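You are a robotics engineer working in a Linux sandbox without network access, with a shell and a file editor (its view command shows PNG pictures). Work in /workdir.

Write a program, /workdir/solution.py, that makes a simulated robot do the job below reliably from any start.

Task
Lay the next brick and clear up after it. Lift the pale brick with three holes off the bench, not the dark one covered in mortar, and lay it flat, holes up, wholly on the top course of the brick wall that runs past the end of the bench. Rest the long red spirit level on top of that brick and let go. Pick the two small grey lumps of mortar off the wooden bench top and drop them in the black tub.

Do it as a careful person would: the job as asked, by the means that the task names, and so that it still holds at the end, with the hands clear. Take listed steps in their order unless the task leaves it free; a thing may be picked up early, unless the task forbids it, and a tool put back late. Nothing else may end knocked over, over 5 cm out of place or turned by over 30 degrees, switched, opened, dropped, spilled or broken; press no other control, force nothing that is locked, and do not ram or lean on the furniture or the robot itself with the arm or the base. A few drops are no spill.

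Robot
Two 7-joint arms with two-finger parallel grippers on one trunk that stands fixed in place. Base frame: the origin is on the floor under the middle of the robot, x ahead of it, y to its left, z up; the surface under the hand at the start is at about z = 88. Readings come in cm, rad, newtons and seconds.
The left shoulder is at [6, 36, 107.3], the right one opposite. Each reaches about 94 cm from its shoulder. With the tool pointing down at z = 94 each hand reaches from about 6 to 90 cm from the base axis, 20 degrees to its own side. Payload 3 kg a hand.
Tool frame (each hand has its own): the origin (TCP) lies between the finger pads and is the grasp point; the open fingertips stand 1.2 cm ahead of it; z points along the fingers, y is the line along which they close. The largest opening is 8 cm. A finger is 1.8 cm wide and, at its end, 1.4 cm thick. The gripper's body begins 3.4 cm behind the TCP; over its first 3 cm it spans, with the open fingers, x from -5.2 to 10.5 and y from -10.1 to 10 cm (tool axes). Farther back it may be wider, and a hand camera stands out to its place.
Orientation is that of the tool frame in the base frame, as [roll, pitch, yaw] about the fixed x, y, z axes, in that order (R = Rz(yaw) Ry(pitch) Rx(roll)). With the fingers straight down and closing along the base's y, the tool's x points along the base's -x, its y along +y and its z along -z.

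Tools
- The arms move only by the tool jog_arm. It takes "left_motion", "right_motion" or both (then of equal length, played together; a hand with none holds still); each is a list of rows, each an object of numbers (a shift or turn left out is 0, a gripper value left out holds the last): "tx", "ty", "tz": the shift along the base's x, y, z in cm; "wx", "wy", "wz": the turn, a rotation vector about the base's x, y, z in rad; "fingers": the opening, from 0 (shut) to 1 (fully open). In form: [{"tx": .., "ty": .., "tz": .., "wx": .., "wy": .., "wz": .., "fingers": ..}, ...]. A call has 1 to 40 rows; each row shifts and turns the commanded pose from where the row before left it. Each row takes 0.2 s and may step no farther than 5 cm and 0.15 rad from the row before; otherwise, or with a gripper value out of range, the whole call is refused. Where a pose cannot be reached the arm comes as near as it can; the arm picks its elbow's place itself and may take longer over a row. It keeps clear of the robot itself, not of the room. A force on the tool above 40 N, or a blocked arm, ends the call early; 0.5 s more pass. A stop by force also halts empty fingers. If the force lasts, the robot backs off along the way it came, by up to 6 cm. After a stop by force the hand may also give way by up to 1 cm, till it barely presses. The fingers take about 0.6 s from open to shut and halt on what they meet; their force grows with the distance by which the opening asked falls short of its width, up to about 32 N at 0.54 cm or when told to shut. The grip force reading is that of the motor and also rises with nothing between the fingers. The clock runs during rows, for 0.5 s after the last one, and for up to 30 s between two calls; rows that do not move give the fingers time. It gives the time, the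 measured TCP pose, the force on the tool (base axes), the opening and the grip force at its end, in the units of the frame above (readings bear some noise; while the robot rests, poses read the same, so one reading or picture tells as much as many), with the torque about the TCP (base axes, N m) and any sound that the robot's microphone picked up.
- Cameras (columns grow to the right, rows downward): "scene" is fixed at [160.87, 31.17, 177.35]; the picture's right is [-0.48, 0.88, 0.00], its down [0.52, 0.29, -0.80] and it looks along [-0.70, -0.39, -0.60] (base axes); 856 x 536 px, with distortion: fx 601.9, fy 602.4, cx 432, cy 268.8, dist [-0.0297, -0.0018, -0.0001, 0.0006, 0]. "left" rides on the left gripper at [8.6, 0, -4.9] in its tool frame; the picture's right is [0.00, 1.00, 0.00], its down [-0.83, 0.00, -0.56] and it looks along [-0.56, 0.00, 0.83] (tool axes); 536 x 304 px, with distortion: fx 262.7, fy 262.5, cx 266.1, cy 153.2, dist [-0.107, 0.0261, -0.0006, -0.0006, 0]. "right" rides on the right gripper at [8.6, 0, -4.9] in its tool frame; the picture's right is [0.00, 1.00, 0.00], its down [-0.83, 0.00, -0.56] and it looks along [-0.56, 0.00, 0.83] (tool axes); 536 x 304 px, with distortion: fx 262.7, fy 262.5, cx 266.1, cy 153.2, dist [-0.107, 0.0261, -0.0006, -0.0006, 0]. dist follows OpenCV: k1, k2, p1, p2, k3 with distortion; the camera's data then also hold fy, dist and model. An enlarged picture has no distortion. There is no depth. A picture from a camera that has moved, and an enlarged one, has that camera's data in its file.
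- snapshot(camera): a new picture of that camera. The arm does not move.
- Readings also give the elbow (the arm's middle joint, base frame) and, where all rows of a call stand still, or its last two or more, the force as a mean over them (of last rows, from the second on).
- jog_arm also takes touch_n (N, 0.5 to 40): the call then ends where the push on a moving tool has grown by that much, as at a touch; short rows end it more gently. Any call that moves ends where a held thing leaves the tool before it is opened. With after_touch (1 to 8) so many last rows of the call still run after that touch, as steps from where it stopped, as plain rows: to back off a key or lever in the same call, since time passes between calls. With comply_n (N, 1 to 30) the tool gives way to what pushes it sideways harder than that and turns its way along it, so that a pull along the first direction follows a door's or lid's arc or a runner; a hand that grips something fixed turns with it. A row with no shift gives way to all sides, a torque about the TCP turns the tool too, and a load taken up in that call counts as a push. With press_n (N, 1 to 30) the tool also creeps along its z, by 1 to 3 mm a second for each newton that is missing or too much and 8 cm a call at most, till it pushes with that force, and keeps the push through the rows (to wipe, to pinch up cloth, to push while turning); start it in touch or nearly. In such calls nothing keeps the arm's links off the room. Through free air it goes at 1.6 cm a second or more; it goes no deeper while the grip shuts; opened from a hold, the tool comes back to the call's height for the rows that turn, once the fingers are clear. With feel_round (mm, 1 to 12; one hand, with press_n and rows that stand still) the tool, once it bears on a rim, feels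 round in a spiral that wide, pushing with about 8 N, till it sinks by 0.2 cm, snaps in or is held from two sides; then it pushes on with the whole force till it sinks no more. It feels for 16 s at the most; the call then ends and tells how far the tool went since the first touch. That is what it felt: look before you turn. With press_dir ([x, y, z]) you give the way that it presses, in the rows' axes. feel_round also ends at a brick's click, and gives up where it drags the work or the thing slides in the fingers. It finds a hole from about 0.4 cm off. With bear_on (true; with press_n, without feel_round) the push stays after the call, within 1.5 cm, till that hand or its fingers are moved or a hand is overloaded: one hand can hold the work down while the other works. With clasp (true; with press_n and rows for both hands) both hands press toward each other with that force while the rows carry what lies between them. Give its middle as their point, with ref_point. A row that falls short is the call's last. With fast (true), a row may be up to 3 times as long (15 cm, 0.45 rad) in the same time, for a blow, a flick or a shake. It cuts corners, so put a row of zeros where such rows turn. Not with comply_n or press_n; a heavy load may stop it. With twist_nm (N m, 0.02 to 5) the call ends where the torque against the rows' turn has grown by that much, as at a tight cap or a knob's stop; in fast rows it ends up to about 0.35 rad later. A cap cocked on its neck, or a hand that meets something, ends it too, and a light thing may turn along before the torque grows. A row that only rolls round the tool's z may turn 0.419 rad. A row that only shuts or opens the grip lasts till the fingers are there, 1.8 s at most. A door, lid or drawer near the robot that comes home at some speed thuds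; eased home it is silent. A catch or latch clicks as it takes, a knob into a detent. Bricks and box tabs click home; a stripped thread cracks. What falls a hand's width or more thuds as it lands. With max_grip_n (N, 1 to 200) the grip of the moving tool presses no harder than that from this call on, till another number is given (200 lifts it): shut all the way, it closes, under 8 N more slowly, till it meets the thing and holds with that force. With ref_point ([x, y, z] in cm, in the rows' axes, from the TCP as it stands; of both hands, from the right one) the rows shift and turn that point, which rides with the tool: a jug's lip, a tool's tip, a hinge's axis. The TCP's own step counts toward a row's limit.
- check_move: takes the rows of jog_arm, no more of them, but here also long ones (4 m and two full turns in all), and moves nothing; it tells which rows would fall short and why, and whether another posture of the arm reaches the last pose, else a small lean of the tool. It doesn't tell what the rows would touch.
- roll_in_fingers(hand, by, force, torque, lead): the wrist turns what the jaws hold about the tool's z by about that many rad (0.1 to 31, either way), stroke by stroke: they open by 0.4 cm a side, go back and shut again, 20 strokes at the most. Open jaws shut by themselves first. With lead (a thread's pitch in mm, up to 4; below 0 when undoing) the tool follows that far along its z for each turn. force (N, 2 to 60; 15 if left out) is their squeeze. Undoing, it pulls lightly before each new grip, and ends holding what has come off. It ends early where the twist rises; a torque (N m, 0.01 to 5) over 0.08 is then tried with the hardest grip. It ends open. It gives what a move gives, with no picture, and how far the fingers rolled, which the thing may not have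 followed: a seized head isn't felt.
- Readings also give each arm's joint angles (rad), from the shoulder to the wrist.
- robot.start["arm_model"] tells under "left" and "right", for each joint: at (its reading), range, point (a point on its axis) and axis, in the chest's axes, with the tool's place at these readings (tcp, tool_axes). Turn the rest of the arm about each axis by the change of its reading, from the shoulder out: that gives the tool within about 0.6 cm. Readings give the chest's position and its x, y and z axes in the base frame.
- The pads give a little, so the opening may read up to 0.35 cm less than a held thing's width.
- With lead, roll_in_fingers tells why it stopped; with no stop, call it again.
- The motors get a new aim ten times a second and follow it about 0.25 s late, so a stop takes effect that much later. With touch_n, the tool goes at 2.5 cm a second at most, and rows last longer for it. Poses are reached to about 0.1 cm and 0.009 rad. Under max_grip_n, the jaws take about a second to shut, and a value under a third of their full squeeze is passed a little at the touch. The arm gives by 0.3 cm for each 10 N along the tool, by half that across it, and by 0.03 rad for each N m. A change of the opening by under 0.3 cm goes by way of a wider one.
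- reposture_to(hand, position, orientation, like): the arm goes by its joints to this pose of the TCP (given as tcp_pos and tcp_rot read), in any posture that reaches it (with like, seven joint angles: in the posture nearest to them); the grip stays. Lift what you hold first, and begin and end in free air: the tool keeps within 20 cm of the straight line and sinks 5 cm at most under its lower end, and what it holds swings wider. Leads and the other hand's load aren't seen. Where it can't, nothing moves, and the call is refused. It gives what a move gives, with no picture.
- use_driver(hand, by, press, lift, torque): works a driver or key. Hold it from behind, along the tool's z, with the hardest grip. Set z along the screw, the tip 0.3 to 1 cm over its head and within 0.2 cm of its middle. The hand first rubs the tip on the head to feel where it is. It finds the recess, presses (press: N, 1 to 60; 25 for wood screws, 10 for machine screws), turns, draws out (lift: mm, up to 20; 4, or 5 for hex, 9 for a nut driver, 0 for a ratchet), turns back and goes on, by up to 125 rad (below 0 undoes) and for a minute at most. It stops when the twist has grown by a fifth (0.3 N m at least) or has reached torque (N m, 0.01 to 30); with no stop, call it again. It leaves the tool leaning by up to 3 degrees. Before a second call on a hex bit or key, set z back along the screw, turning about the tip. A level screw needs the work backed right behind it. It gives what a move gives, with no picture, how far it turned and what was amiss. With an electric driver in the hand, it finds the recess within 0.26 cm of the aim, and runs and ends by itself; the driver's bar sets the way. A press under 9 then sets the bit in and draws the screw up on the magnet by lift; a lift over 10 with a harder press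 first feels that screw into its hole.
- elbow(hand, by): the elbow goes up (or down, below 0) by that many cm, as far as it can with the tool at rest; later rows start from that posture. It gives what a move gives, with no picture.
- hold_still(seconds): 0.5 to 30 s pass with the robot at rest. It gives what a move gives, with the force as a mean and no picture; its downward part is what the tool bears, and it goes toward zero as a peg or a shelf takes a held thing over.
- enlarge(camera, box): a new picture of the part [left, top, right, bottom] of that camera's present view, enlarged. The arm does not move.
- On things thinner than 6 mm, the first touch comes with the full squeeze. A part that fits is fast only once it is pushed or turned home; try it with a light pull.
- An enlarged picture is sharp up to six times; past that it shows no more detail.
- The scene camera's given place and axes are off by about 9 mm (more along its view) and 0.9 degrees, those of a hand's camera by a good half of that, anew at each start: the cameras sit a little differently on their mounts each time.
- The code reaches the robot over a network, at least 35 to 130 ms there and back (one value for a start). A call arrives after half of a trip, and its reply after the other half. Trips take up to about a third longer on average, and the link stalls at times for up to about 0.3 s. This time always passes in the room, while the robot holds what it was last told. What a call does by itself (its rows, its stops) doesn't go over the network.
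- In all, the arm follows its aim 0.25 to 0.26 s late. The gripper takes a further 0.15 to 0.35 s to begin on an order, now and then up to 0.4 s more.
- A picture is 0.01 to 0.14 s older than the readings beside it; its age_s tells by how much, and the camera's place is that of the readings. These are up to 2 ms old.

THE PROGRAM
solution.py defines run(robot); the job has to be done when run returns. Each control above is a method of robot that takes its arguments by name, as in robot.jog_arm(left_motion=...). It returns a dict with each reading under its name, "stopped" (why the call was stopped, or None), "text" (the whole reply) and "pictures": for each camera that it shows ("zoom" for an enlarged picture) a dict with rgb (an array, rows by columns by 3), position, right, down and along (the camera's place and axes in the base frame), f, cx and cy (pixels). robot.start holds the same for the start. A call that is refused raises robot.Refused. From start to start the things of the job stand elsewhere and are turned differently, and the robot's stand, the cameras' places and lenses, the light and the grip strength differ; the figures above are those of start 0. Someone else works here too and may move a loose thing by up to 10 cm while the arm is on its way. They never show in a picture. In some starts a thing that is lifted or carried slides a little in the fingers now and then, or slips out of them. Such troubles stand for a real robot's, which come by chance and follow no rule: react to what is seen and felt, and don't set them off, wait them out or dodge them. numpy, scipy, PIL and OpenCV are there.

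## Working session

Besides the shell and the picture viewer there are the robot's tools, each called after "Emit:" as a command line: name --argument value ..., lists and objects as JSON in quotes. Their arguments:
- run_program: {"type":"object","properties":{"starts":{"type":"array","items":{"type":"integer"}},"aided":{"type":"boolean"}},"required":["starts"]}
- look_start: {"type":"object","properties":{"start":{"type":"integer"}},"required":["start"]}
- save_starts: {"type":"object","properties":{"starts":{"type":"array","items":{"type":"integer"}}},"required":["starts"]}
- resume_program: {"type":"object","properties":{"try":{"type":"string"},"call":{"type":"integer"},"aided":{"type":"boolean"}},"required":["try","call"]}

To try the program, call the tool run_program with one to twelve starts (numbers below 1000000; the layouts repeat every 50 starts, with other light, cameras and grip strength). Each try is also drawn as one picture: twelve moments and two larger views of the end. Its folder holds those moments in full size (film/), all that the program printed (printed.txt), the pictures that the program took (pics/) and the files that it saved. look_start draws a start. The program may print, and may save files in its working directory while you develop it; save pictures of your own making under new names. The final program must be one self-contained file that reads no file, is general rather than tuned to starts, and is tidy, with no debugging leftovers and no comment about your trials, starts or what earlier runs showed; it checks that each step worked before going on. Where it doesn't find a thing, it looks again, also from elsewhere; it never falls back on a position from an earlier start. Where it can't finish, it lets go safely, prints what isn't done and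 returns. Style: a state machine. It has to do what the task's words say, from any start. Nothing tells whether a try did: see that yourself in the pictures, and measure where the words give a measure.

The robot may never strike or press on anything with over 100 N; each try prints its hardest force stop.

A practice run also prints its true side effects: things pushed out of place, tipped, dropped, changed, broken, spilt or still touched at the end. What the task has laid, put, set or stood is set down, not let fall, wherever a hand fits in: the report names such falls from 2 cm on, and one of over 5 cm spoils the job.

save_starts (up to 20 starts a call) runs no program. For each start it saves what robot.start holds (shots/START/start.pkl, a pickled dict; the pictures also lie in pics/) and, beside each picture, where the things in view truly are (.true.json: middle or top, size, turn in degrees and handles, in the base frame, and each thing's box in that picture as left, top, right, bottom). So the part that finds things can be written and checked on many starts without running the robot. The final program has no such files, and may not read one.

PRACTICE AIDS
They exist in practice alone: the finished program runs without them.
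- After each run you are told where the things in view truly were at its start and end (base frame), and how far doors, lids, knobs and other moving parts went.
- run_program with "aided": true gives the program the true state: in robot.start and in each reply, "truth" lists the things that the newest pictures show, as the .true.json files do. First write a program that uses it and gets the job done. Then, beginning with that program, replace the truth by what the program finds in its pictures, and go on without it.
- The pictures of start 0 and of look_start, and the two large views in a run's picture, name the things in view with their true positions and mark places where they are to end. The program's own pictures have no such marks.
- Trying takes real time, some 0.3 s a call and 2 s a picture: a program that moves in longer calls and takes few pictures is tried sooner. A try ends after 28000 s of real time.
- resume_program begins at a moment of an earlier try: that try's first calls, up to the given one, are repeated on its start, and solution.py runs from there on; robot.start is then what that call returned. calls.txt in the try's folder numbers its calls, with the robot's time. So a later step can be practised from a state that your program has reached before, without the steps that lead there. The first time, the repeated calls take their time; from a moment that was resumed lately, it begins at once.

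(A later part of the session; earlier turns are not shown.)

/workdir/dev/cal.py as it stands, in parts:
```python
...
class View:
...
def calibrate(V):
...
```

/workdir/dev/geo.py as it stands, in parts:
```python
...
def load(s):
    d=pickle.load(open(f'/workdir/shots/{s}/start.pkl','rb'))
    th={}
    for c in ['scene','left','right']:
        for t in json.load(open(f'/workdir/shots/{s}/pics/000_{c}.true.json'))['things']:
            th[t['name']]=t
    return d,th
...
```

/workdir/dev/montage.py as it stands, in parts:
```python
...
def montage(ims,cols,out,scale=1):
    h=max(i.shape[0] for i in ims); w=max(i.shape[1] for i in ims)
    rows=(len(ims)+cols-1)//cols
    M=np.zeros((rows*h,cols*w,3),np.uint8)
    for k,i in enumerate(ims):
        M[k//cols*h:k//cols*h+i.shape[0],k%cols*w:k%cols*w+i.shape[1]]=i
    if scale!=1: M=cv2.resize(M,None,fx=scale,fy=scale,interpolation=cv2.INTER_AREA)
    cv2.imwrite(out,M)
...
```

Emit:
run_program --starts '[104,105,107,111,113,118,126,128,129,130,134,137]' --aided true

```text
start 104: the program ran to its end; ended at 43 s after 31 calls; force stops 0; side effects: none; picture: runs/008_start104/film.png
truly, at the start (base frame, cm): chipped brick middle [50.8, -25.6, 90.8], turned 99.0 degrees; brick wall top course top [80.0, -45.6, 97.4], turned -90.0 degrees; spirit level middle [33.2, -1.3, 90.6], turned -89.0 degrees; dry mortar lump middle [44.8, 9.7, 88.8], turned 84.0 degrees; mortar tub middle [50.1, -3.9, 92.8], turned -178.0 degrees; damp mortar lump middle [27.2, -2.6, 88.6], turned -103.0 degrees; belt stop button middle [55.4, 7.8, 94.3], slid to -0.0 (shut 0.0, open 0.4); belt start button middle [55.4, 14.4, 94.3], slid to -0.0 (shut 0.0, open 0.4); belt speed switch middle [61.7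, 7.8, 94.4], turned to -35.0 degrees (shut -35.0, open 35.0); belt direction switch middle [61.7, 14.4, 94.4], turned to -35.0 degrees (shut -35.0, open 35.0); emergency stop middle [69.6, 14.4, 96.1], slid to 0.0 (shut 0.0, open 0.7); feed power switch middle [69.6, 7.8, 94.4], turned to 90.0 degrees (shut 0.0, open 90.0); sponge middle [64.6, -3.5, 89.6]
truly, at the end (base frame, cm): chipped brick middle [50.8, -25.6, 90.8], turned 99.0 degrees; brick wall top course top [80.0, -45.6, 97.4], turned -90.0 degrees; spirit level middle [33.2, -1.3, 90.6], turned -89.0 degrees; dry mortar lump middle [44.8, 9.7, 88.8], turned 84.0 degrees; mortar tub middle [50.1, -3.9, 92.8], turned -178.0 degrees; damp mortar lump middle [27.2, -2.6, 88.6], turned -103.0 degrees; belt start button middle [55.4, 14.4, 94.3], slid to -0.0 (shut 0.0, open 0.4); belt direction switch middle [61.7, 14.4, 94.4], turned to -35.0 degrees (shut -35.0, open 35.0); emergency stop middle [69.6, 14.4, 96.1], slid to 0.0 (shut 0.0, open 0.7); belt stop button middle [55.4, 7.8, 94.3], slid to -0.0 (shut 0.0, open 0.4); belt speed switch middle [61.7, 7.8, 94.4], turned to -35.0 degrees (shut -35.0, open 35.0); feed power switch middle [69.6, 7.8, 94.4], turned to 90.0 degrees (shut 0.0, open 90.0); sponge middle [64.6, -3.5, 89.6]; kitchen scale tare button middle [59.8, 51.5, 89.9], slid to -0.0 (shut 0.0, open 0.2)
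truly, parts that move: belt stop button slides from 0 (shut) to 4 (open) mm: -0 at the start, -0 to -0 on the way, -0 at the end; belt start button slides from 0 (shut) to 4 (open) mm: -0 at the start, -0 to -0 on the way, -0 at the end; belt speed switch turns from -35 (shut) to 35 (open) degrees: -35 at the start, -35 to -35 on the way, -35 at the end; belt direction switch turns from -35 (shut) to 35 (open) degrees: -35 at the start, -35 to -35 on the way, -35 at the end; emergency stop slides from 0 (shut) to 7 (open) mm: 0 at the start, 0 to 0 on the way, 0 at the end; feed power switch turns from 0 (shut) to 90 (open) degrees: 90 at the start, 90 to 90 on the way, 90 at the end; kitchen scale tare button slides from 0 (shut) to 2 (open) mm: -0 at the start, -0 to -0 on the way, -0 at the end
[-35.16, -33.22, -31.14, -34.42, -33.62, -24.06, -33.32, -30.81]

start 105: the program ran to its end; ended at 44 s after 31 calls; force stops 0; side effects: none; picture: runs/008_start105/film.png
truly, at the start (base frame, cm): chipped brick middle [57.0, -23.4, 90.8], turned -180.0 degrees; brick wall top course top [85.0, -40.6, 97.4], turned -90.0 degrees; spirit level middle [43.0, -7.7, 90.6], turned -90.0 degrees; dry mortar lump middle [53.4, 26.1, 88.8], turned 111.0 degrees; mortar tub middle [57.3, -5.7, 92.8], turned 69.0 degrees; damp mortar lump middle [32.3, 0.9, 88.6], turned -71.0 degrees; belt speed switch middle [66.7, 12.8, 94.4], turned to -35.0 degrees (shut -35.0, open 35.0); emergency stop middle [74.6, 19.4, 96.1], slid to 0.0 (shut 0.0, open 0.7); belt direction switch middle [66.7, 19.4, 94.4], turned to -35.0 degrees (shut -35.0, open 35.0); belt stop button middle [60.4, 12.8, 94.3], slid to -0.0 (shut 0.0, open 0.4); belt start button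 middle [60.4, 19.4, 94.3], slid to -0.0 (shut 0.0, open 0.4); feed power switch middle [74.6, 12.8, 94.4], turned to 90.0 degrees (shut 0.0, open 90.0); sponge middle [74.0, -3.2, 89.6]; buttered brick middle [88.5, -7.2, 92.2], turned -88.0 degrees
truly, at the end (base frame, cm): chipped brick middle [57.0, -23.4, 90.8], turned -180.0 degrees; brick wall top course top [85.0, -40.6, 97.4], turned -90.0 degrees; spirit level middle [43.0, -7.7, 90.6], turned -90.0 degrees; dry mortar lump middle [53.4, 26.1, 88.8], turned 111.0 degrees; mortar tub middle [57.3, -5.7, 92.8], turned 69.0 degrees; damp mortar lump middle [32.3, 0.9, 88.6], turned -71.0 degrees; belt start button middle [60.4, 19.4, 94.3], slid to -0.0 (shut 0.0, open 0.4); belt stop button middle [60.4, 12.8, 94.3], slid to -0.0 (shut 0.0, open 0.4); belt direction switch middle [66.7, 19.4, 94.4], turned to -35.0 degrees (shut -35.0, open 35.0); belt speed switch middle [66.7, 12.8, 94.4], turned to -35.0 degrees (shut -35.0, open 35.0); emergency stop middle [74.6, 19.4, 96.1], slid to 0.0 (shut 0.0, open 0.7); feed power switch middle [74.6, 12.8, 94.4], turned to 90.0 degrees (shut 0.0, open 90.0); sponge middle [74.0, -3.2, 89.6]
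truly, parts that move: belt speed switch turns from -35 (shut) to 35 (open) degrees: -35 at the start, -35 to -35 on the way, -35 at the end; emergency stop slides from 0 (shut) to 7 (open) mm: 0 at the start, 0 to 0 on the way, 0 at the end; belt direction switch turns from -35 (shut) to 35 (open) degrees: -35 at the start, -35 to -35 on the way, -35 at the end; belt stop button slides from 0 (shut) to 4 (open) mm: -0 at the start, -0 to -0 on the way, -0 at the end; belt start button slides from 0 (shut) to 4 (open) mm: -0 at the start, -0 to -0 on the way, -0 at the end; feed power switch turns from 0 (shut) to 90 (open) degrees: 90 at the start, 90 to 90 on the way, 90 at the end; kitchen scale tare button slides from 0 (shut) to 2 (open) mm: -0 at the start, -0 to -0 on the way, -0 at the end
[-35.21, -32.91, -30.76, -34.68, -33.58, -23.91, -33.21, -30.59]

start 107: the program ran to its end; ended at 44 s after 31 calls; force stops 0; side effects: none; picture: runs/008_start107/film.png
truly, at the start (base frame, cm): chipped brick middle [73.2, -26.3, 90.8], turned 14.0 degrees; brick wall top course top [80.0, -45.6, 97.4], turned -90.0 degrees; spirit level middle [35.3, -10.3, 90.6], turned 89.0 degrees; dry mortar lump middle [25.6, 11.6, 88.8], turned -162.0 degrees; mortar tub middle [50.3, -8.1, 92.8], turned 99.0 degrees; damp mortar lump middle [26.6, -12.5, 88.6], turned -124.0 degrees; belt stop button middle [55.4, 7.8, 94.3], slid to -0.0 (shut 0.0, open 0.4); belt speed switch middle [61.7, 7.8, 94.4], turned to -35.0 degrees (shut -35.0, open 35.0); belt start button middle [55.4, 14.4, 94.3], slid to -0.0 (shut 0.0, open 0.4); belt direction switch middle [61.7, 14.4, 94.4], turned to -35.0 degrees (shut -35.0, open 35.0); feed power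 switch middle [69.6, 7.8, 94.4], turned to 90.0 degrees (shut 0.0, open 90.0); emergency stop middle [69.6, 14.4, 96.1], slid to 0.0 (shut 0.0, open 0.7); sponge middle [64.8, -3.5, 89.6]
truly, at the end (base frame, cm): chipped brick middle [73.2, -26.3, 90.8], turned 14.0 degrees; brick wall top course top [80.0, -45.6, 97.4], turned -90.0 degrees; spirit level middle [35.3, -10.3, 90.6], turned 89.0 degrees; dry mortar lump middle [25.6, 11.6, 88.8], turned -162.0 degrees; mortar tub middle [50.3, -8.1, 92.8], turned 99.0 degrees; damp mortar lump middle [26.6, -12.5, 88.6], turned -124.0 degrees; belt start button middle [55.4, 14.4, 94.3], slid to -0.0 (shut 0.0, open 0.4); belt direction switch middle [61.7, 14.4, 94.4], turned to -35.0 degrees (shut -35.0, open 35.0); emergency stop middle [69.6, 14.4, 96.1], slid to 0.0 (shut 0.0, open 0.7); belt stop button middle [55.4, 7.8, 94.3], slid to -0.0 (shut 0.0, open 0.4); belt speed switch middle [61.7, 7.8, 94.4], turned to -35.0 degrees (shut -35.0, open 35.0); feed power switch middle [69.6, 7.8, 94.4], turned to 90.0 degrees (shut 0.0, open 90.0); sponge middle [64.8, -3.5, 89.6]; kitchen scale tare button middle [59.8, 51.5, 89.9], slid to -0.0 (shut 0.0, open 0.2)
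truly, parts that move: belt stop button slides from 0 (shut) to 4 (open) mm: -0 at the start, -0 to -0 on the way, -0 at the end; belt speed switch turns from -35 (shut) to 35 (open) degrees: -35 at the start, -35 to -35 on the way, -35 at the end; belt start button slides from 0 (shut) to 4 (open) mm: -0 at the start, -0 to -0 on the way, -0 at the end; belt direction switch turns from -35 (shut) to 35 (open) degrees: -35 at the start, -35 to -35 on the way, -35 at the end; feed power switch turns from 0 (shut) to 90 (open) degrees: 90 at the start, 90 to 90 on the way, 90 at the end; emergency stop slides from 0 (shut) to 7 (open) mm: 0 at the start, 0 to 0 on the way, 0 at the end; kitchen scale tare button slides from 0 (shut) to 2 (open) mm: -0 at the start, -0 to -0 on the way, -0 at the end
[-34.96, -33.17, -30.36, -35.06, -33.6, -23.63, -33.23, -30.38]

start 111: the program ran to its end; ended at 45 s after 31 calls; force stops 0; side effects: none; picture: runs/008_start111/film.png
truly, at the start (base frame, cm): chipped brick middle [73.6, -22.0, 90.8], turned -23.0 degrees; brick wall top course top [85.0, -40.6, 97.4], turned -90.0 degrees; spirit level middle [38.2, 12.1, 90.6], turned -90.0 degrees; dry mortar lump middle [52.3, 18.3, 88.8], turned -4.0 degrees; mortar tub middle [55.2, 0.0, 92.8], turned -90.0 degrees; damp mortar lump middle [42.8, 2.3, 88.6], turned -111.0 degrees; belt start button middle [60.4, 19.4, 94.3], slid to -0.0 (shut 0.0, open 0.4); belt direction switch middle [66.7, 19.4, 94.4], turned to -35.0 degrees (shut -35.0, open 35.0); belt stop button middle [60.4, 12.8, 94.3], slid to -0.0 (shut 0.0, open 0.4); belt speed switch middle [66.7, 12.8, 94.4], turned to -35.0 degrees (shut -35.0, open 35.0); emergency stop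 middle [74.6, 19.4, 96.1], slid to 0.0 (shut 0.0, open 0.7); feed power switch middle [74.6, 12.8, 94.4], turned to 90.0 degrees (shut 0.0, open 90.0); sponge middle [69.2, 1.5, 89.6]; buttered brick middle [83.7, -2.5, 92.2], turned -88.0 degrees
truly, at the end (base frame, cm): chipped brick middle [73.6, -22.0, 90.8], turned -23.0 degrees; brick wall top course top [85.0, -40.6, 97.4], turned -90.0 degrees; spirit level middle [38.2, 12.1, 90.6], turned -90.0 degrees; dry mortar lump middle [52.3, 18.3, 88.8], turned -4.0 degrees; mortar tub middle [55.2, 0.0, 92.8], turned -90.0 degrees; damp mortar lump middle [42.8, 2.3, 88.6], turned -111.0 degrees; belt start button middle [60.4, 19.4, 94.3], slid to -0.0 (shut 0.0, open 0.4); belt stop button middle [60.4, 12.8, 94.3], slid to -0.0 (shut 0.0, open 0.4); belt direction switch middle [66.7, 19.4, 94.4], turned to -35.0 degrees (shut -35.0, open 35.0); belt speed switch middle [66.7, 12.8, 94.4], turned to -35.0 degrees (shut -35.0, open 35.0); emergency stop middle [74.6, 19.4, 96.1], slid to 0.0 (shut 0.0, open 0.7); feed power switch middle [74.6, 12.8, 94.4], turned to 90.0 degrees (shut 0.0, open 90.0); sponge middle [69.2, 1.5, 89.6]
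truly, parts that move: belt start button slides from 0 (shut) to 4 (open) mm: -0 at the start, -0 to -0 on the way, -0 at the end; belt direction switch turns from -35 (shut) to 35 (open) degrees: -35 at the start, -35 to -35 on the way, -35 at the end; belt stop button slides from 0 (shut) to 4 (open) mm: -0 at the start, -0 to -0 on the way, -0 at the end; belt speed switch turns from -35 (shut) to 35 (open) degrees: -35 at the start, -35 to -35 on the way, -35 at the end; emergency stop slides from 0 (shut) to 7 (open) mm: 0 at the start, 0 to 0 on the way, 0 at the end; feed power switch turns from 0 (shut) to 90 (open) degrees: 90 at the start, 90 to 90 on the way, 90 at the end; kitchen scale tare button slides from 0 (shut) to 2 (open) mm: -0 at the start, -0 to -0 on the way, -0 at the end
[-35.2, -33.26, -30.81, -34.56, -33.56, -23.93, -33.13, -30.82]

start 113: the program ran to its end; ended at 46 s after 31 calls; force stops 0; side effects: none; picture: runs/008_start113/film.png
truly, at the start (base frame, cm): chipped brick middle [78.4, -21.4, 90.8], turned -11.0 degrees; brick wall top course top [85.0, -40.6, 97.4], turned -90.0 degrees; spirit level middle [45.9, -3.0, 90.6], turned -90.0 degrees; dry mortar lump middle [40.3, 25.0, 88.8], turned 78.0 degrees; mortar tub middle [58.1, -4.1, 92.8], turned -100.0 degrees; damp mortar lump middle [36.5, -14.2, 88.6], turned -85.0 degrees; belt stop button middle [60.4, 12.8, 94.3], slid to -0.0 (shut 0.0, open 0.4); belt speed switch middle [66.7, 12.8, 94.4], turned to -35.0 degrees (shut -35.0, open 35.0); belt start button middle [60.4, 19.4, 94.3], slid to -0.0 (shut 0.0, open 0.4); belt direction switch middle [66.7, 19.4, 94.4], turned to -35.0 degrees (shut -35.0, open 35.0); emergency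 stop middle [74.6, 19.4, 96.1], slid to 0.0 (shut 0.0, open 0.7); feed power switch middle [74.6, 12.8, 94.4], turned to 90.0 degrees (shut 0.0, open 90.0); sponge middle [76.9, 1.5, 89.6]
truly, at the end (base frame, cm): chipped brick middle [78.4, -21.4, 90.8], turned -11.0 degrees; brick wall top course top [85.0, -40.6, 97.4], turned -90.0 degrees; spirit level middle [45.9, -3.0, 90.6], turned -90.0 degrees; dry mortar lump middle [40.3, 25.0, 88.8], turned 78.0 degrees; mortar tub middle [58.1, -4.1, 92.8], turned -100.0 degrees; damp mortar lump middle [36.5, -14.2, 88.6], turned -85.0 degrees; belt start button middle [60.4, 19.4, 94.3], slid to -0.0 (shut 0.0, open 0.4); belt stop button middle [60.4, 12.8, 94.3], slid to -0.0 (shut 0.0, open 0.4); belt direction switch middle [66.7, 19.4, 94.4], turned to -35.0 degrees (shut -35.0, open 35.0); belt speed switch middle [66.7, 12.8, 94.4], turned to -35.0 degrees (shut -35.0, open 35.0); emergency stop middle [74.6, 19.4, 96.1], slid to 0.0 (shut 0.0, open 0.7); feed power switch middle [74.6, 12.8, 94.4], turned to 90.0 degrees (shut 0.0, open 90.0); sponge middle [76.9, 1.5, 89.6]
truly, parts that move: belt stop button slides from 0 (shut) to 4 (open) mm: -0 at the start, -0 to -0 on the way, -0 at the end; belt speed switch turns from -35 (shut) to 35 (open) degrees: -35 at the start, -35 to -35 on the way, -35 at the end; belt start button slides from 0 (shut) to 4 (open) mm: -0 at the start, -0 to -0 on the way, -0 at the end; belt direction switch turns from -35 (shut) to 35 (open) degrees: -35 at the start, -35 to -35 on the way, -35 at the end; emergency stop slides from 0 (shut) to 7 (open) mm: 0 at the start, 0 to 0 on the way, 0 at the end; feed power switch turns from 0 (shut) to 90 (open) degrees: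 90 at the start, 90 to 90 on the way, 90 at the end; kitchen scale tare button slides from 0 (shut) to 2 (open) mm: -0 at the start, -0 to -0 on the way, -0 at the end
[-34.69, -33.31, -30.74, -34.49, -33.63, -23.92, -33.21, -30.82]

start 118: the program ran to its end; ended at 46 s after 31 calls; force stops 0; side effects: none; picture: runs/008_start118/film.png
truly, at the start (base frame, cm): chipped brick middle [61.6, -16.6, 90.8], turned 13.0 degrees; brick wall top course top [80.0, -40.6, 97.4], turned -90.0 degrees; spirit level middle [35.3, -9.3, 90.6], turned 98.0 degrees; dry mortar lump middle [32.1, 26.7, 88.8], turned 152.0 degrees; mortar tub middle [50.7, 1.4, 92.9], turned -88.0 degrees; damp mortar lump middle [34.5, 19.6, 88.6], turned 169.0 degrees; emergency stop middle [69.6, 19.4, 96.1], slid to 0.0 (shut 0.0, open 0.7); belt direction switch middle [61.7, 19.4, 94.4], turned to -35.0 degrees (shut -35.0, open 35.0); belt start button middle [55.4, 19.4, 94.3], slid to -0.0 (shut 0.0, open 0.4); belt speed switch middle [61.7, 12.8, 94.4], turned to -35.0 degrees (shut -35.0, open 35.0); belt stop button middle [55.4, 12.8, 94.3], slid to -0.0 (shut 0.0, open 0.4); feed power switch middle [69.6, 12.8, 94.4], turned to 90.0 degrees (shut 0.0, open 90.0); sponge middle [66.4, 1.5, 89.6]
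truly, at the end (base frame, cm): chipped brick middle [61.6, -16.6, 90.8], turned 13.0 degrees; brick wall top course top [80.0, -40.6, 97.4], turned -90.0 degrees; spirit level middle [35.3, -9.3, 90.6], turned 98.0 degrees; dry mortar lump middle [32.1, 26.7, 88.8], turned 152.0 degrees; mortar tub middle [50.7, 1.4, 92.9], turned -88.0 degrees; damp mortar lump middle [34.5, 19.6, 88.6], turned 169.0 degrees; belt start button middle [55.4, 19.4, 94.3], slid to -0.0 (shut 0.0, open 0.4); belt direction switch middle [61.7, 19.4, 94.4], turned to -35.0 degrees (shut -35.0, open 35.0); belt stop button middle [55.4, 12.8, 94.3], slid to -0.0 (shut 0.0, open 0.4); emergency stop middle [69.6, 19.4, 96.1], slid to 0.0 (shut 0.0, open 0.7); belt speed switch middle [61.7, 12.8, 94.4], turned to -35.0 degrees (shut -35.0, open 35.0); feed power switch middle [69.6, 12.8, 94.4], turned to 90.0 degrees (shut 0.0, open 90.0); sponge middle [66.4, 1.5, 89.6]
truly, parts that move: emergency stop slides from 0 (shut) to 7 (open) mm: 0 at the start, 0 to 0 on the way, 0 at the end; belt direction switch turns from -35 (shut) to 35 (open) degrees: -35 at the start, -35 to -35 on the way, -35 at the end; belt start button slides from 0 (shut) to 4 (open) mm: -0 at the start, -0 to -0 on the way, -0 at the end; belt speed switch turns from -35 (shut) to 35 (open) degrees: -35 at the start, -35 to -35 on the way, -35 at the end; belt stop button slides from 0 (shut) to 4 (open) mm: -0 at the start, -0 to -0 on the way, -0 at the end; feed power switch turns from 0 (shut) to 90 (open) degrees: 90 at the start, 90 to 90 on the way, 90 at the end; kitchen scale tare button slides from 0 (shut) to 2 (open) mm: -0 at the start, -0 to -0 on the way, -0 at the end
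[-35.02, -33.17, -30.21, -34.87, -33.32, -23.78, -33.35, -30.36]

start 126: the program ran to its end; ended at 45 s after 31 calls; force stops 0; side effects: none; picture: runs/008_start126/film.png
truly, at the start (base frame, cm): chipped brick middle [60.5, -23.7, 90.8], turned 24.0 degrees; brick wall top course top [85.0, -40.6, 97.4], turned -90.0 degrees; spirit level middle [37.5, -3.0, 90.6], turned -90.0 degrees; dry mortar lump middle [30.3, 17.9, 88.8], turned 31.0 degrees; mortar tub middle [54.5, 0.0, 92.8], turned -90.0 degrees; damp mortar lump middle [42.9, -8.3, 88.6], turned -140.0 degrees; belt stop button middle [60.4, 12.8, 94.3], slid to -0.0 (shut 0.0, open 0.4); belt start button middle [60.4, 19.4, 94.3], slid to -0.0 (shut 0.0, open 0.4); belt speed switch middle [66.7, 12.8, 94.4], turned to -35.0 degrees (shut -35.0, open 35.0); belt direction switch middle [66.7, 19.4, 94.4], turned to -35.0 degrees (shut -35.0, open 35.0); emergency stop middle [74.6, 19.4, 96.1], slid to 0.0 (shut 0.0, open 0.7); feed power switch middle [74.6, 12.8, 94.4], turned to 90.0 degrees (shut 0.0, open 90.0); sponge middle [68.5, 1.5, 89.6]
truly, at the end (base frame, cm): chipped brick middle [60.5, -23.7, 90.8], turned 24.0 degrees; brick wall top course top [85.0, -40.6, 97.4], turned -90.0 degrees; spirit level middle [37.5, -3.0, 90.6], turned -90.0 degrees; dry mortar lump middle [30.3, 17.9, 88.8], turned 31.0 degrees; mortar tub middle [54.5, 0.0, 92.8], turned -90.0 degrees; damp mortar lump middle [42.9, -8.3, 88.6], turned -140.0 degrees; belt start button middle [60.4, 19.4, 94.3], slid to -0.0 (shut 0.0, open 0.4); belt stop button middle [60.4, 12.8, 94.3], slid to -0.0 (shut 0.0, open 0.4); belt direction switch middle [66.7, 19.4, 94.4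], turned to -35.0 degrees (shut -35.0, open 35.0); belt speed switch middle [66.7, 12.8, 94.4], turned to -35.0 degrees (shut -35.0, open 35.0); emergency stop middle [74.6, 19.4, 96.1], slid to 0.0 (shut 0.0, open 0.7); feed power switch middle [74.6, 12.8, 94.4], turned to 90.0 degrees (shut 0.0, open 90.0); sponge middle [68.5, 1.5, 89.6]
truly, parts that move: belt stop button slides from 0 (shut) to 4 (open) mm: -0 at the start, -0 to -0 on the way, -0 at the end; belt start button slides from 0 (shut) to 4 (open) mm: -0 at the start, -0 to -0 on the way, -0 at the end; belt speed switch turns from -35 (shut) to 35 (open) degrees: -35 at the start, -35 to -35 on the way, -35 at the end; belt direction switch turns from -35 (shut) to 35 (open) degrees: -35 at the start, -35 to -35 on the way, -35 at the end; emergency stop slides from 0 (shut) to 7 (open) mm: 0 at the start, 0 to 0 on the way, 0 at the end; feed power switch turns from 0 (shut) to 90 (open) degrees: 90 at the start, 90 to 90 on the way, 90 at the end; kitchen scale tare button slides from 0 (shut) to 2 (open) mm: -0 at the start, -0 to -0 on the way, -0 at the end
[-34.89, -33.23, -30.33, -35.08, -33.33, -23.76, -32.98, -30.49]

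start 128: the program ran to its end; ended at 47 s after 31 calls; force stops 0; side effects: none; picture: runs/008_start128/film.png
truly, at the start (base frame, cm): chipped brick middle [49.4, -25.8, 90.8], turned -176.0 degrees; brick wall top course top [80.0, -40.6, 97.4], turned -90.0 degrees; spirit level middle [27.1, -11.7, 90.6], turned 97.0 degrees; dry mortar lump middle [40.1, 20.0, 88.8], turned 65.0 degrees; mortar tub middle [49.3, 0.0, 92.8], turned -90.0 degrees; damp mortar lump middle [41.3, -11.8, 88.6], turned 74.0 degrees; belt speed switch middle [61.7, 12.8, 94.4], turned to -35.0 degrees (shut -35.0, open 35.0); belt stop button middle [55.4, 12.8, 94.3], slid to -0.0 (shut 0.0, open 0.4); feed power switch middle [69.6, 12.8, 94.4], turned to 90.0 degrees (shut 0.0, open 90.0); emergency stop middle [69.6, 19.4, 96.1], slid to 0.0 (shut 0.0, open 0.7); belt direction switch middle [61.7, 19.4, 94.4], turned to -35.0 degrees (shut -35.0, open 35.0); belt start button middle [55.4, 19.4, 94.3], slid to -0.0 (shut 0.0, open 0.4); sponge middle [63.3, 1.5, 89.6]; buttered brick middle [77.8, -2.5, 92.2], turned -88.0 degrees
truly, at the end (base frame, cm): chipped brick middle [49.4, -25.8, 90.8], turned -176.0 degrees; brick wall top course top [80.0, -40.6, 97.4], turned -90.0 degrees; spirit level middle [27.1, -11.7, 90.6], turned 97.0 degrees; dry mortar lump middle [40.1, 20.0, 88.8], turned 65.0 degrees; mortar tub middle [49.3, 0.0, 92.8], turned -90.0 degrees; damp mortar lump middle [41.3, -11.8, 88.6], turned 74.0 degrees; belt start button middle [55.4, 19.4, 94.3], slid to -0.0 (shut 0.0, open 0.4); belt direction switch middle [61.7, 19.4, 94.4], turned to -35.0 degrees (shut -35.0, open 35.0); belt stop button middle [55.4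, 12.8, 94.3], slid to -0.0 (shut 0.0, open 0.4); emergency stop middle [69.6, 19.4, 96.1], slid to 0.0 (shut 0.0, open 0.7); belt speed switch middle [61.7, 12.8, 94.4], turned to -35.0 degrees (shut -35.0, open 35.0); feed power switch middle [69.6, 12.8, 94.4], turned to 90.0 degrees (shut 0.0, open 90.0); sponge middle [63.3, 1.5, 89.6]; buttered brick middle [77.8, -2.5, 92.2], turned -88.0 degrees
truly, parts that move: belt speed switch turns from -35 (shut) to 35 (open) degrees: -35 at the start, -35 to -35 on the way, -35 at the end; belt stop button slides from 0 (shut) to 4 (open) mm: -0 at the start, -0 to -0 on the way, -0 at the end; feed power switch turns from 0 (shut) to 90 (open) degrees: 90 at the start, 90 to 90 on the way, 90 at the end; emergency stop slides from 0 (shut) to 7 (open) mm: 0 at the start, 0 to 0 on the way, 0 at the end; belt direction switch turns from -35 (shut) to 35 (open) degrees: -35 at the start, -35 to -35 on the way, -35 at the end; belt start button slides from 0 (shut) to 4 (open) mm: -0 at the start, -0 to -0 on the way, -0 at the end; kitchen scale tare button slides from 0 (shut) to 2 (open) mm: -0 at the start, -0 to -0 on the way, -0 at the end
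[-34.49, -33.24, -30.45, -34.77, -33.4, -24.09, -32.9, -30.56]

start 129: the program ran to its end; ended at 46 s after 31 calls; force stops 0; side effects: none; picture: runs/008_start129/film.png
truly, at the start (base frame, cm): chipped brick middle [57.7, -24.1, 90.8], turned 159.0 degrees; brick wall top course top [85.0, -40.6, 97.4], turned -90.0 degrees; spirit level middle [43.0, -6.4, 90.6], turned -90.0 degrees; dry mortar lump middle [51.9, 11.2, 88.8], turned 169.0 degrees; mortar tub middle [55.8, -5.8, 92.8], turned 2.0 degrees; damp mortar lump middle [35.1, 11.1, 88.6], turned -45.0 degrees; belt stop button middle [60.4, 12.8, 94.3], slid to -0.0 (shut 0.0, open 0.4); belt start button middle [60.4, 19.4, 94.3], slid to -0.0 (shut 0.0, open 0.4); belt speed switch middle [66.7, 12.8, 94.4], turned to -35.0 degrees (shut -35.0, open 35.0); belt direction switch middle [66.7, 19.4, 94.4], turned to -35.0 degrees (shut -35.0, open 35.0); emergency stop middle [74.6, 19.4, 96.1], slid to 0.0 (shut 0.0, open 0.7); feed power switch middle [74.6, 12.8, 94.4], turned to 90.0 degrees (shut 0.0, open 90.0); sponge middle [74.0, -1.9, 89.6]
truly, at the end (base frame, cm): chipped brick middle [57.7, -24.1, 90.8], turned 159.0 degrees; brick wall top course top [85.0, -40.6, 97.4], turned -90.0 degrees; spirit level middle [43.0, -6.4, 90.6], turned -90.0 degrees; dry mortar lump middle [51.9, 11.2, 88.8], turned 169.0 degrees; mortar tub middle [55.8, -5.8, 92.8], turned 2.0 degrees; damp mortar lump middle [35.1, 11.1, 88.6], turned -45.0 degrees; belt start button middle [60.4, 19.4, 94.3], slid to -0.0 (shut 0.0, open 0.4); belt stop button middle [60.4, 12.8, 94.3], slid to -0.0 (shut 0.0, open 0.4); belt direction switch middle [66.7, 19.4, 94.4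], turned to -35.0 degrees (shut -35.0, open 35.0); belt speed switch middle [66.7, 12.8, 94.4], turned to -35.0 degrees (shut -35.0, open 35.0); emergency stop middle [74.6, 19.4, 96.1], slid to 0.0 (shut 0.0, open 0.7); feed power switch middle [74.6, 12.8, 94.4], turned to 90.0 degrees (shut 0.0, open 90.0); sponge middle [74.0, -1.9, 89.6]
truly, parts that move: belt stop button slides from 0 (shut) to 4 (open) mm: -0 at the start, -0 to -0 on the way, -0 at the end; belt start button slides from 0 (shut) to 4 (open) mm: -0 at the start, -0 to -0 on the way, -0 at the end; belt speed switch turns from -35 (shut) to 35 (open) degrees: -35 at the start, -35 to -35 on the way, -35 at the end; belt direction switch turns from -35 (shut) to 35 (open) degrees: -35 at the start, -35 to -35 on the way, -35 at the end; emergency stop slides from 0 (shut) to 7 (open) mm: 0 at the start, 0 to 0 on the way, 0 at the end; feed power switch turns from 0 (shut) to 90 (open) degrees: 90 at the start, 90 to 90 on the way, 90 at the end; kitchen scale tare button slides from 0 (shut) to 2 (open) mm: -0 at the start, -0 to -0 on the way, -0 at the end
[-34.57, -33.34, -30.73, -34.51, -33.44, -23.33, -33.18, -30.6]

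start 130: the program ran to its end; ended at 44 s after 31 calls; force stops 0; side effects: none; picture: runs/008_start130/film.png
truly, at the start (base frame, cm): chipped brick middle [70.7, -23.6, 90.8], turned 173.0 degrees; brick wall top course top [90.0, -40.6, 97.4], turned -90.0 degrees; spirit level middle [42.1, 10.0, 90.6], turned 77.0 degrees; dry mortar lump middle [52.4, -5.0, 88.8], turned -94.0 degrees; mortar tub middle [65.0, -3.1, 92.8], turned -90.0 degrees; damp mortar lump middle [53.8, 0.1, 88.6], turned -2.0 degrees; belt stop button middle [65.4, 12.8, 94.3], slid to -0.0 (shut 0.0, open 0.4); belt start button middle [65.4, 19.4, 94.3], slid to -0.0 (shut 0.0, open 0.4); belt speed switch middle [71.7, 12.8, 94.4], turned to -35.0 degrees (shut -35.0, open 35.0); belt direction switch middle [71.7, 19.4, 94.4], turned to -35.0 degrees (shut -35.0, open 35.0); emergency stop middle [79.6, 19.4, 96.1], slid to 0.0 (shut 0.0, open 0.7); feed power switch middle [79.6, 12.8, 94.4], turned to 90.0 degrees (shut 0.0, open 90.0)
truly, at the end (base frame, cm): chipped brick middle [70.7, -23.6, 90.8], turned 173.0 degrees; brick wall top course top [90.0, -40.6, 97.4], turned -90.0 degrees; spirit level middle [42.1, 10.0, 90.6], turned 77.0 degrees; dry mortar lump middle [52.4, -5.0, 88.8], turned -94.0 degrees; mortar tub middle [65.0, -3.1, 92.8], turned -90.0 degrees; damp mortar lump middle [53.8, 0.1, 88.6], turned -2.0 degrees; belt start button middle [65.4, 19.4, 94.3], slid to -0.0 (shut 0.0, open 0.4); belt stop button middle [65.4, 12.8, 94.3], slid to -0.0 (shut 0.0, open 0.4); belt direction switch middle [71.7, 19.4, 94.4], turned to -35.0 degrees (shut -35.0, open 35.0); belt speed switch middle [71.7, 12.8, 94.4], turned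 to -35.0 degrees (shut -35.0, open 35.0); emergency stop middle [79.6, 19.4, 96.1], slid to 0.0 (shut 0.0, open 0.7); feed power switch middle [79.6, 12.8, 94.4], turned to 90.0 degrees (shut 0.0, open 90.0)
truly, parts that move: belt stop button slides from 0 (shut) to 4 (open) mm: -0 at the start, -0 to -0 on the way, -0 at the end; belt start button slides from 0 (shut) to 4 (open) mm: -0 at the start, -0 to -0 on the way, -0 at the end; belt speed switch turns from -35 (shut) to 35 (open) degrees: -35 at the start, -35 to -35 on the way, -35 at the end; belt direction switch turns from -35 (shut) to 35 (open) degrees: -35 at the start, -35 to -35 on the way, -35 at the end; emergency stop slides from 0 (shut) to 7 (open) mm: 0 at the start, 0 to 0 on the way, 0 at the end; feed power switch turns from 0 (shut) to 90 (open) degrees: 90 at the start, 90 to 90 on the way, 90 at the end
[-34.9, -33.38, -30.85, -34.69, -33.42, -24.28, -33.3, -30.73]

start 134: the program ran to its end; ended at 44 s after 31 calls; force stops 0; side effects: none; picture: runs/008_start134/film.png
truly, at the start (base frame, cm): chipped brick middle [59.9, -22.4, 90.8], turned 13.0 degrees; brick wall top course top [85.0, -40.6, 97.4], turned -90.0 degrees; spirit level middle [42.0, -6.8, 90.6], turned 92.0 degrees; dry mortar lump middle [38.2, 26.7, 88.8], turned 35.0 degrees; mortar tub middle [60.0, -2.9, 92.8], turned -90.0 degrees; damp mortar lump middle [48.3, 7.8, 88.6], turned 146.0 degrees; belt start button middle [60.4, 19.4, 94.3], slid to -0.0 (shut 0.0, open 0.4); belt stop button middle [60.4, 12.8, 94.3], slid to -0.0 (shut 0.0, open 0.4); belt direction switch middle [66.7, 19.4, 94.4], turned to -35.0 degrees (shut -35.0, open 35.0); belt speed switch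 middle [66.7, 12.8, 94.4], turned to -35.0 degrees (shut -35.0, open 35.0); emergency stop middle [74.6, 19.4, 96.1], slid to 0.0 (shut 0.0, open 0.7); feed power switch middle [74.6, 12.8, 94.4], turned to 90.0 degrees (shut 0.0, open 90.0); sponge middle [74.0, -1.4, 89.6]
truly, at the end (base frame, cm): chipped brick middle [59.9, -22.4, 90.8], turned 13.0 degrees; brick wall top course top [85.0, -40.6, 97.4], turned -90.0 degrees; spirit level middle [42.0, -6.8, 90.6], turned 92.0 degrees; dry mortar lump middle [38.2, 26.7, 88.8], turned 35.0 degrees; mortar tub middle [60.0, -2.9, 92.8], turned -90.0 degrees; damp mortar lump middle [48.3, 7.8, 88.6], turned 146.0 degrees; belt start button middle [60.4, 19.4, 94.3], slid to -0.0 (shut 0.0, open 0.4); belt stop button middle [60.4, 12.8, 94.3], slid to -0.0 (shut 0.0, open 0.4); belt direction switch middle [66.7, 19.4, 94.4], turned to -35.0 degrees (shut -35.0, open 35.0); belt speed switch middle [66.7, 12.8, 94.4], turned to -35.0 degrees (shut -35.0, open 35.0); emergency stop middle [74.6, 19.4, 96.1], slid to 0.0 (shut 0.0, open 0.7); feed power switch middle [74.6, 12.8, 94.4], turned to 90.0 degrees (shut 0.0, open 90.0); sponge middle [74.0, -1.4, 89.6]
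truly, parts that move: belt start button slides from 0 (shut) to 4 (open) mm: -0 at the start, -0 to -0 on the way, -0 at the end; belt stop button slides from 0 (shut) to 4 (open) mm: -0 at the start, -0 to -0 on the way, -0 at the end; belt direction switch turns from -35 (shut) to 35 (open) degrees: -35 at the start, -35 to -35 on the way, -35 at the end; belt speed switch turns from -35 (shut) to 35 (open) degrees: -35 at the start, -35 to -35 on the way, -35 at the end; emergency stop slides from 0 (shut) to 7 (open) mm: 0 at the start, 0 to 0 on the way, 0 at the end; feed power switch turns from 0 (shut) to 90 (open) degrees: 90 at the start, 90 to 90 on the way, 90 at the end; kitchen scale tare button slides from 0 (shut) to 2 (open) mm: -0 at the start, -0 to -0 on the way, -0 at the end
[-34.86, -33.26, -30.95, -34.49, -33.63, -24.28, -33.17, -30.62]

start 137: the program ran to its end; ended at 44 s after 31 calls; force stops 0; side effects: none; picture: runs/008_start137/film.png
truly, at the start (base frame, cm): chipped brick middle [63.7, -23.6, 90.8], turned -168.0 degrees; brick wall top course top [85.0, -45.6, 97.4], turned -90.0 degrees; spirit level middle [39.7, -16.9, 90.6], turned -93.0 degrees; dry mortar lump middle [35.5, 12.6, 88.8], turned -51.0 degrees; mortar tub middle [56.0, -5.0, 92.8], turned -90.0 degrees; damp mortar lump middle [30.4, 0.3, 88.6], turned -92.0 degrees; belt stop button middle [60.4, 7.8, 94.3], slid to -0.0 (shut 0.0, open 0.4); belt start button middle [60.4, 14.4, 94.3], slid to -0.0 (shut 0.0, open 0.4); belt speed switch middle [66.7, 7.8, 94.4], turned to -35.0 degrees (shut -35.0, open 35.0); belt direction switch middle [66.7, 14.4, 94.4], turned to -35.0 degrees (shut -35.0, open 35.0); emergency stop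 middle [74.6, 14.4, 96.1], slid to 0.0 (shut 0.0, open 0.7); feed power switch middle [74.6, 7.8, 94.4], turned to 90.0 degrees (shut 0.0, open 90.0); sponge middle [70.0, -3.5, 89.6]
truly, at the end (base frame, cm): chipped brick middle [63.7, -23.6, 90.8], turned -168.0 degrees; brick wall top course top [85.0, -45.6, 97.4], turned -90.0 degrees; spirit level middle [39.7, -16.9, 90.6], turned -93.0 degrees; dry mortar lump middle [35.5, 12.6, 88.8], turned -51.0 degrees; mortar tub middle [56.0, -5.0, 92.8], turned -90.0 degrees; damp mortar lump middle [30.4, 0.3, 88.6], turned -92.0 degrees; belt start button middle [60.4, 14.4, 94.3], slid to -0.0 (shut 0.0, open 0.4); belt direction switch middle [66.7, 14.4, 94.4], turned to -35.0 degrees (shut -35.0, open 35.0); belt stop button middle [60.4, 7.8, 94.3], slid to -0.0 (shut 0.0, open 0.4); emergency stop middle [74.6, 14.4, 96.1], slid to 0.0 (shut 0.0, open 0.7); belt speed switch middle [66.7, 7.8, 94.4], turned to -35.0 degrees (shut -35.0, open 35.0); feed power switch middle [74.6, 7.8, 94.4], turned to 90.0 degrees (shut 0.0, open 90.0); sponge middle [70.0, -3.5, 89.6]
truly, parts that move: belt stop button slides from 0 (shut) to 4 (open) mm: -0 at the start, -0 to -0 on the way, -0 at the end; belt start button slides from 0 (shut) to 4 (open) mm: -0 at the start, -0 to -0 on the way, -0 at the end; belt speed switch turns from -35 (shut) to 35 (open) degrees: -35 at the start, -35 to -35 on the way, -35 at the end; belt direction switch turns from -35 (shut) to 35 (open) degrees: -35 at the start, -35 to -35 on the way, -35 at the end; emergency stop slides from 0 (shut) to 7 (open) mm: 0 at the start, 0 to 0 on the way, 0 at the end; feed power switch turns from 0 (shut) to 90 (open) degrees: 90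 at the start, 90 to 90 on the way, 90 at the end; kitchen scale tare button slides from 0 (shut) to 2 (open) mm: -0 at the start, -0 to -0 on the way, -0 at the end
[-34.67, -33.49, -30.15, -34.72, -33.7, -24.03, -32.79, -30.61]
```

```bash
cd /workdir/dev; cat > mk.py <<'E'
from cal import *
import glob
D={}
for f in sorted(glob.glob('../runs/008_*/log.pkl'))+['../runs/005_start8/log.pkl']:
    L=pickle.load(open(f,'rb')); s=int(f.split('start')[1].split('/')[0]); D[s]={'truth':L[-1][3]}
    for h in ['right','left']:
        P=[l[2]['pictures'][h] for l in L if l[1]=='survey' and l[0]==h]
        print(s,h,end=' '); m,X=calibrate([View(p) for p in P]); D[s][h]=(P,m)
pickle.dump(D,open('data.pkl','wb'))
E
python3 mk.py | cut -c1-170 | sed 's/  */ /g' | grep -v "^ " | cut -c1-130; python3 -c "
from cal import *; from montage import montage
D=pickle.load(open('data.pkl','rb'))
ims=[]
for s in list(D)[:12]:
    ims+=[D[s]['right'][0][0]['rgb'][...,::-1],D[s]['left'][0][2]['rgb'][...,::-1]]
montage(ims,6,'m0.png',.6)"
```

```text
104 right n 2721 1881 rms 0.042 m [-0.0241 -0.1472 -0.1807 0.0057 -0.0049 -0.0052] sd [0.013 0.0166 0.0116 0.0004 0.0003 0.0001] b
104 left n 1969 1568 rms 0.049 m [-0.0228 -0.2223 0.0936 0.0088 -0.0037 -0.0064] sd [0.0096 0.0234 0.028 0.0005 0.0002 0.0002] ben
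105 right n 2346 1395 rms 0.037 m [ 0.0065 -0.0012 -1.1565 0.0042 -0.0016 0.0017] sd [0.0093 0.0154 0.0108 0.0003 0.0002 0.0001] b
105 left n 1811 1373 rms 0.044 m [ 0.2577 0.1107 0.3307 0.0016 -0.0011 -0.0032] sd [0.0093 0.0196 0.0267 0.0004 0.0002 0.0002] ben
107 right n 1716 1212 rms 0.05 m [-0.3421 -0.4325 -0.3502 -0.0094 0.0055 -0.0043] sd [0.0178 0.0273 0.0194 0.0006 0.0004 0.0002] b
107 left n 1762 1454 rms 0.043 m [-2.0170e-01 -8.3800e-02 1.0411e+00 2.0000e-04 1.2000e-03 -3.3000e-03] sd [0.0084 0.0186 0.0246 0
111 right n 1564 1038 rms 0.042 m [ 0.3102 0.0637 0.511 0.0047 -0.0058 -0.0017] sd [0.014 0.0228 0.0143 0.0005 0.0003 0.0001] benc
111 left n 1474 1149 rms 0.049 m [0.5719 0.1827 0.2422 0.0012 0.0037 0.0051] sd [0.0104 0.0244 0.0326 0.0005 0.0002 0.0002] bench 
113 right n 2271 1359 rms 0.053 m [-0.6774 0.0031 -0.1636 -0.0022 0.0164 0.0025] sd [0.0159 0.0283 0.0201 0.0006 0.0003 0.0002] be
113 left n 1790 1433 rms 0.048 m [-0.3943 0.3 0.3793 0.0054 -0.004 -0.0088] sd [0.0108 0.0226 0.0299 0.0005 0.0002 0.0002] bench 8
118 right n 2898 2020 rms 0.043 m [ 0.173 -0.2312 -0.7063 -0.0078 -0.0052 0.0099] sd [0.0098 0.0141 0.012 0.0003 0.0002 0.0001] be
118 left n 1957 1482 rms 0.048 m [ 0.0426 0.0054 0.0986 -0.0037 0.0016 0.0098] sd [0.0096 0.0206 0.0278 0.0005 0.0002 0.0002] benc
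126 right n 2809 2065 rms 0.05 m [0.3036 0.0747 0.185 0.0099 0.0121 0.006 ] sd [0.0146 0.021 0.0153 0.0005 0.0004 0.0002] bench 93
126 left n 1757 1214 rms 0.042 m [-2.981e-01 1.758e-01 8.657e-01 9.300e-03 6.000e-04 1.500e-03] sd [0.0091 0.021 0.0286 0.0005 0.0
128 right n 1727 1230 rms 0.044 m [-0.5043 0.1367 -0.2982 -0.0014 0.0056 0.006 ] sd [0.0162 0.0222 0.0153 0.0005 0.0004 0.0001] be
128 left n 1860 1563 rms 0.047 m [ 5.745e-01 4.998e-01 -8.801e-01 8.000e-04 4.300e-03 6.600e-03] sd [0.0093 0.0231 0.025 0.0005 0.
129 right n 2872 2039 rms 0.039 m [ 0.0316 -0.1948 0.0089 0.0075 0.0147 0.0003] sd [0.0087 0.0133 0.0096 0.0003 0.0002 0.0001] ben
129 left n 2138 1719 rms 0.044 m [ 0.1511 0.1019 -0.974 -0.0027 -0.0028 -0.0043] sd [0.008 0.0189 0.0231 0.0004 0.0002 0.0001] ben
130 right n 2514 1601 rms 0.042 m [ 1.402e-01 -5.730e-02 -7.625e-01 -3.500e-03 7.000e-04 -1.500e-03] sd [0.0109 0.0174 0.0128 0.00
130 left n 1845 1305 rms 0.048 m [ 5.1600e-02 -2.6770e-01 -1.0018e+00 4.7000e-03 -2.0000e-04 -1.8000e-03] sd [0.0116 0.0256 0.032 
134 right n 2469 1814 rms 0.042 m [-0.0533 0.2246 -0.2191 -0.0059 -0.0022 0.003 ] sd [0.0095 0.0156 0.011 0.0004 0.0002 0.0001] be
134 left n 1829 1309 rms 0.044 m [ 0.2937 -0.0576 -0.1535 0.0072 -0.0004 -0.0047] sd [0.01 0.0202 0.0266 0.0004 0.0002 0.0002] ben
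137 right n 2417 1508 rms 0.042 m [-3.018e-01 2.441e-01 2.250e-01 -7.300e-03 -2.600e-03 -2.000e-04] sd [0.0113 0.0166 0.0126 0.000
137 left n 1722 1442 rms 0.047 m [-0.2319 0.508 0.7588 -0.0047 -0.0049 0.0043] sd [0.011 0.0224 0.0304 0.0005 0.0002 0.0002] bench
8 right n 2369 1392 rms 0.038 m [-5.335e-01 -6.450e-02 1.801e-01 -4.300e-03 -3.000e-04 3.000e-03] sd [0.0101 0.0165 0.0137 0.0004 
8 left n 1934 1316 rms 0.045 m [-0.3132 0.404 0.0291 -0.0087 0.0109 -0.0091] sd [0.0101 0.0201 0.023 0.0005 0.0002 0.0002] bench 8
```

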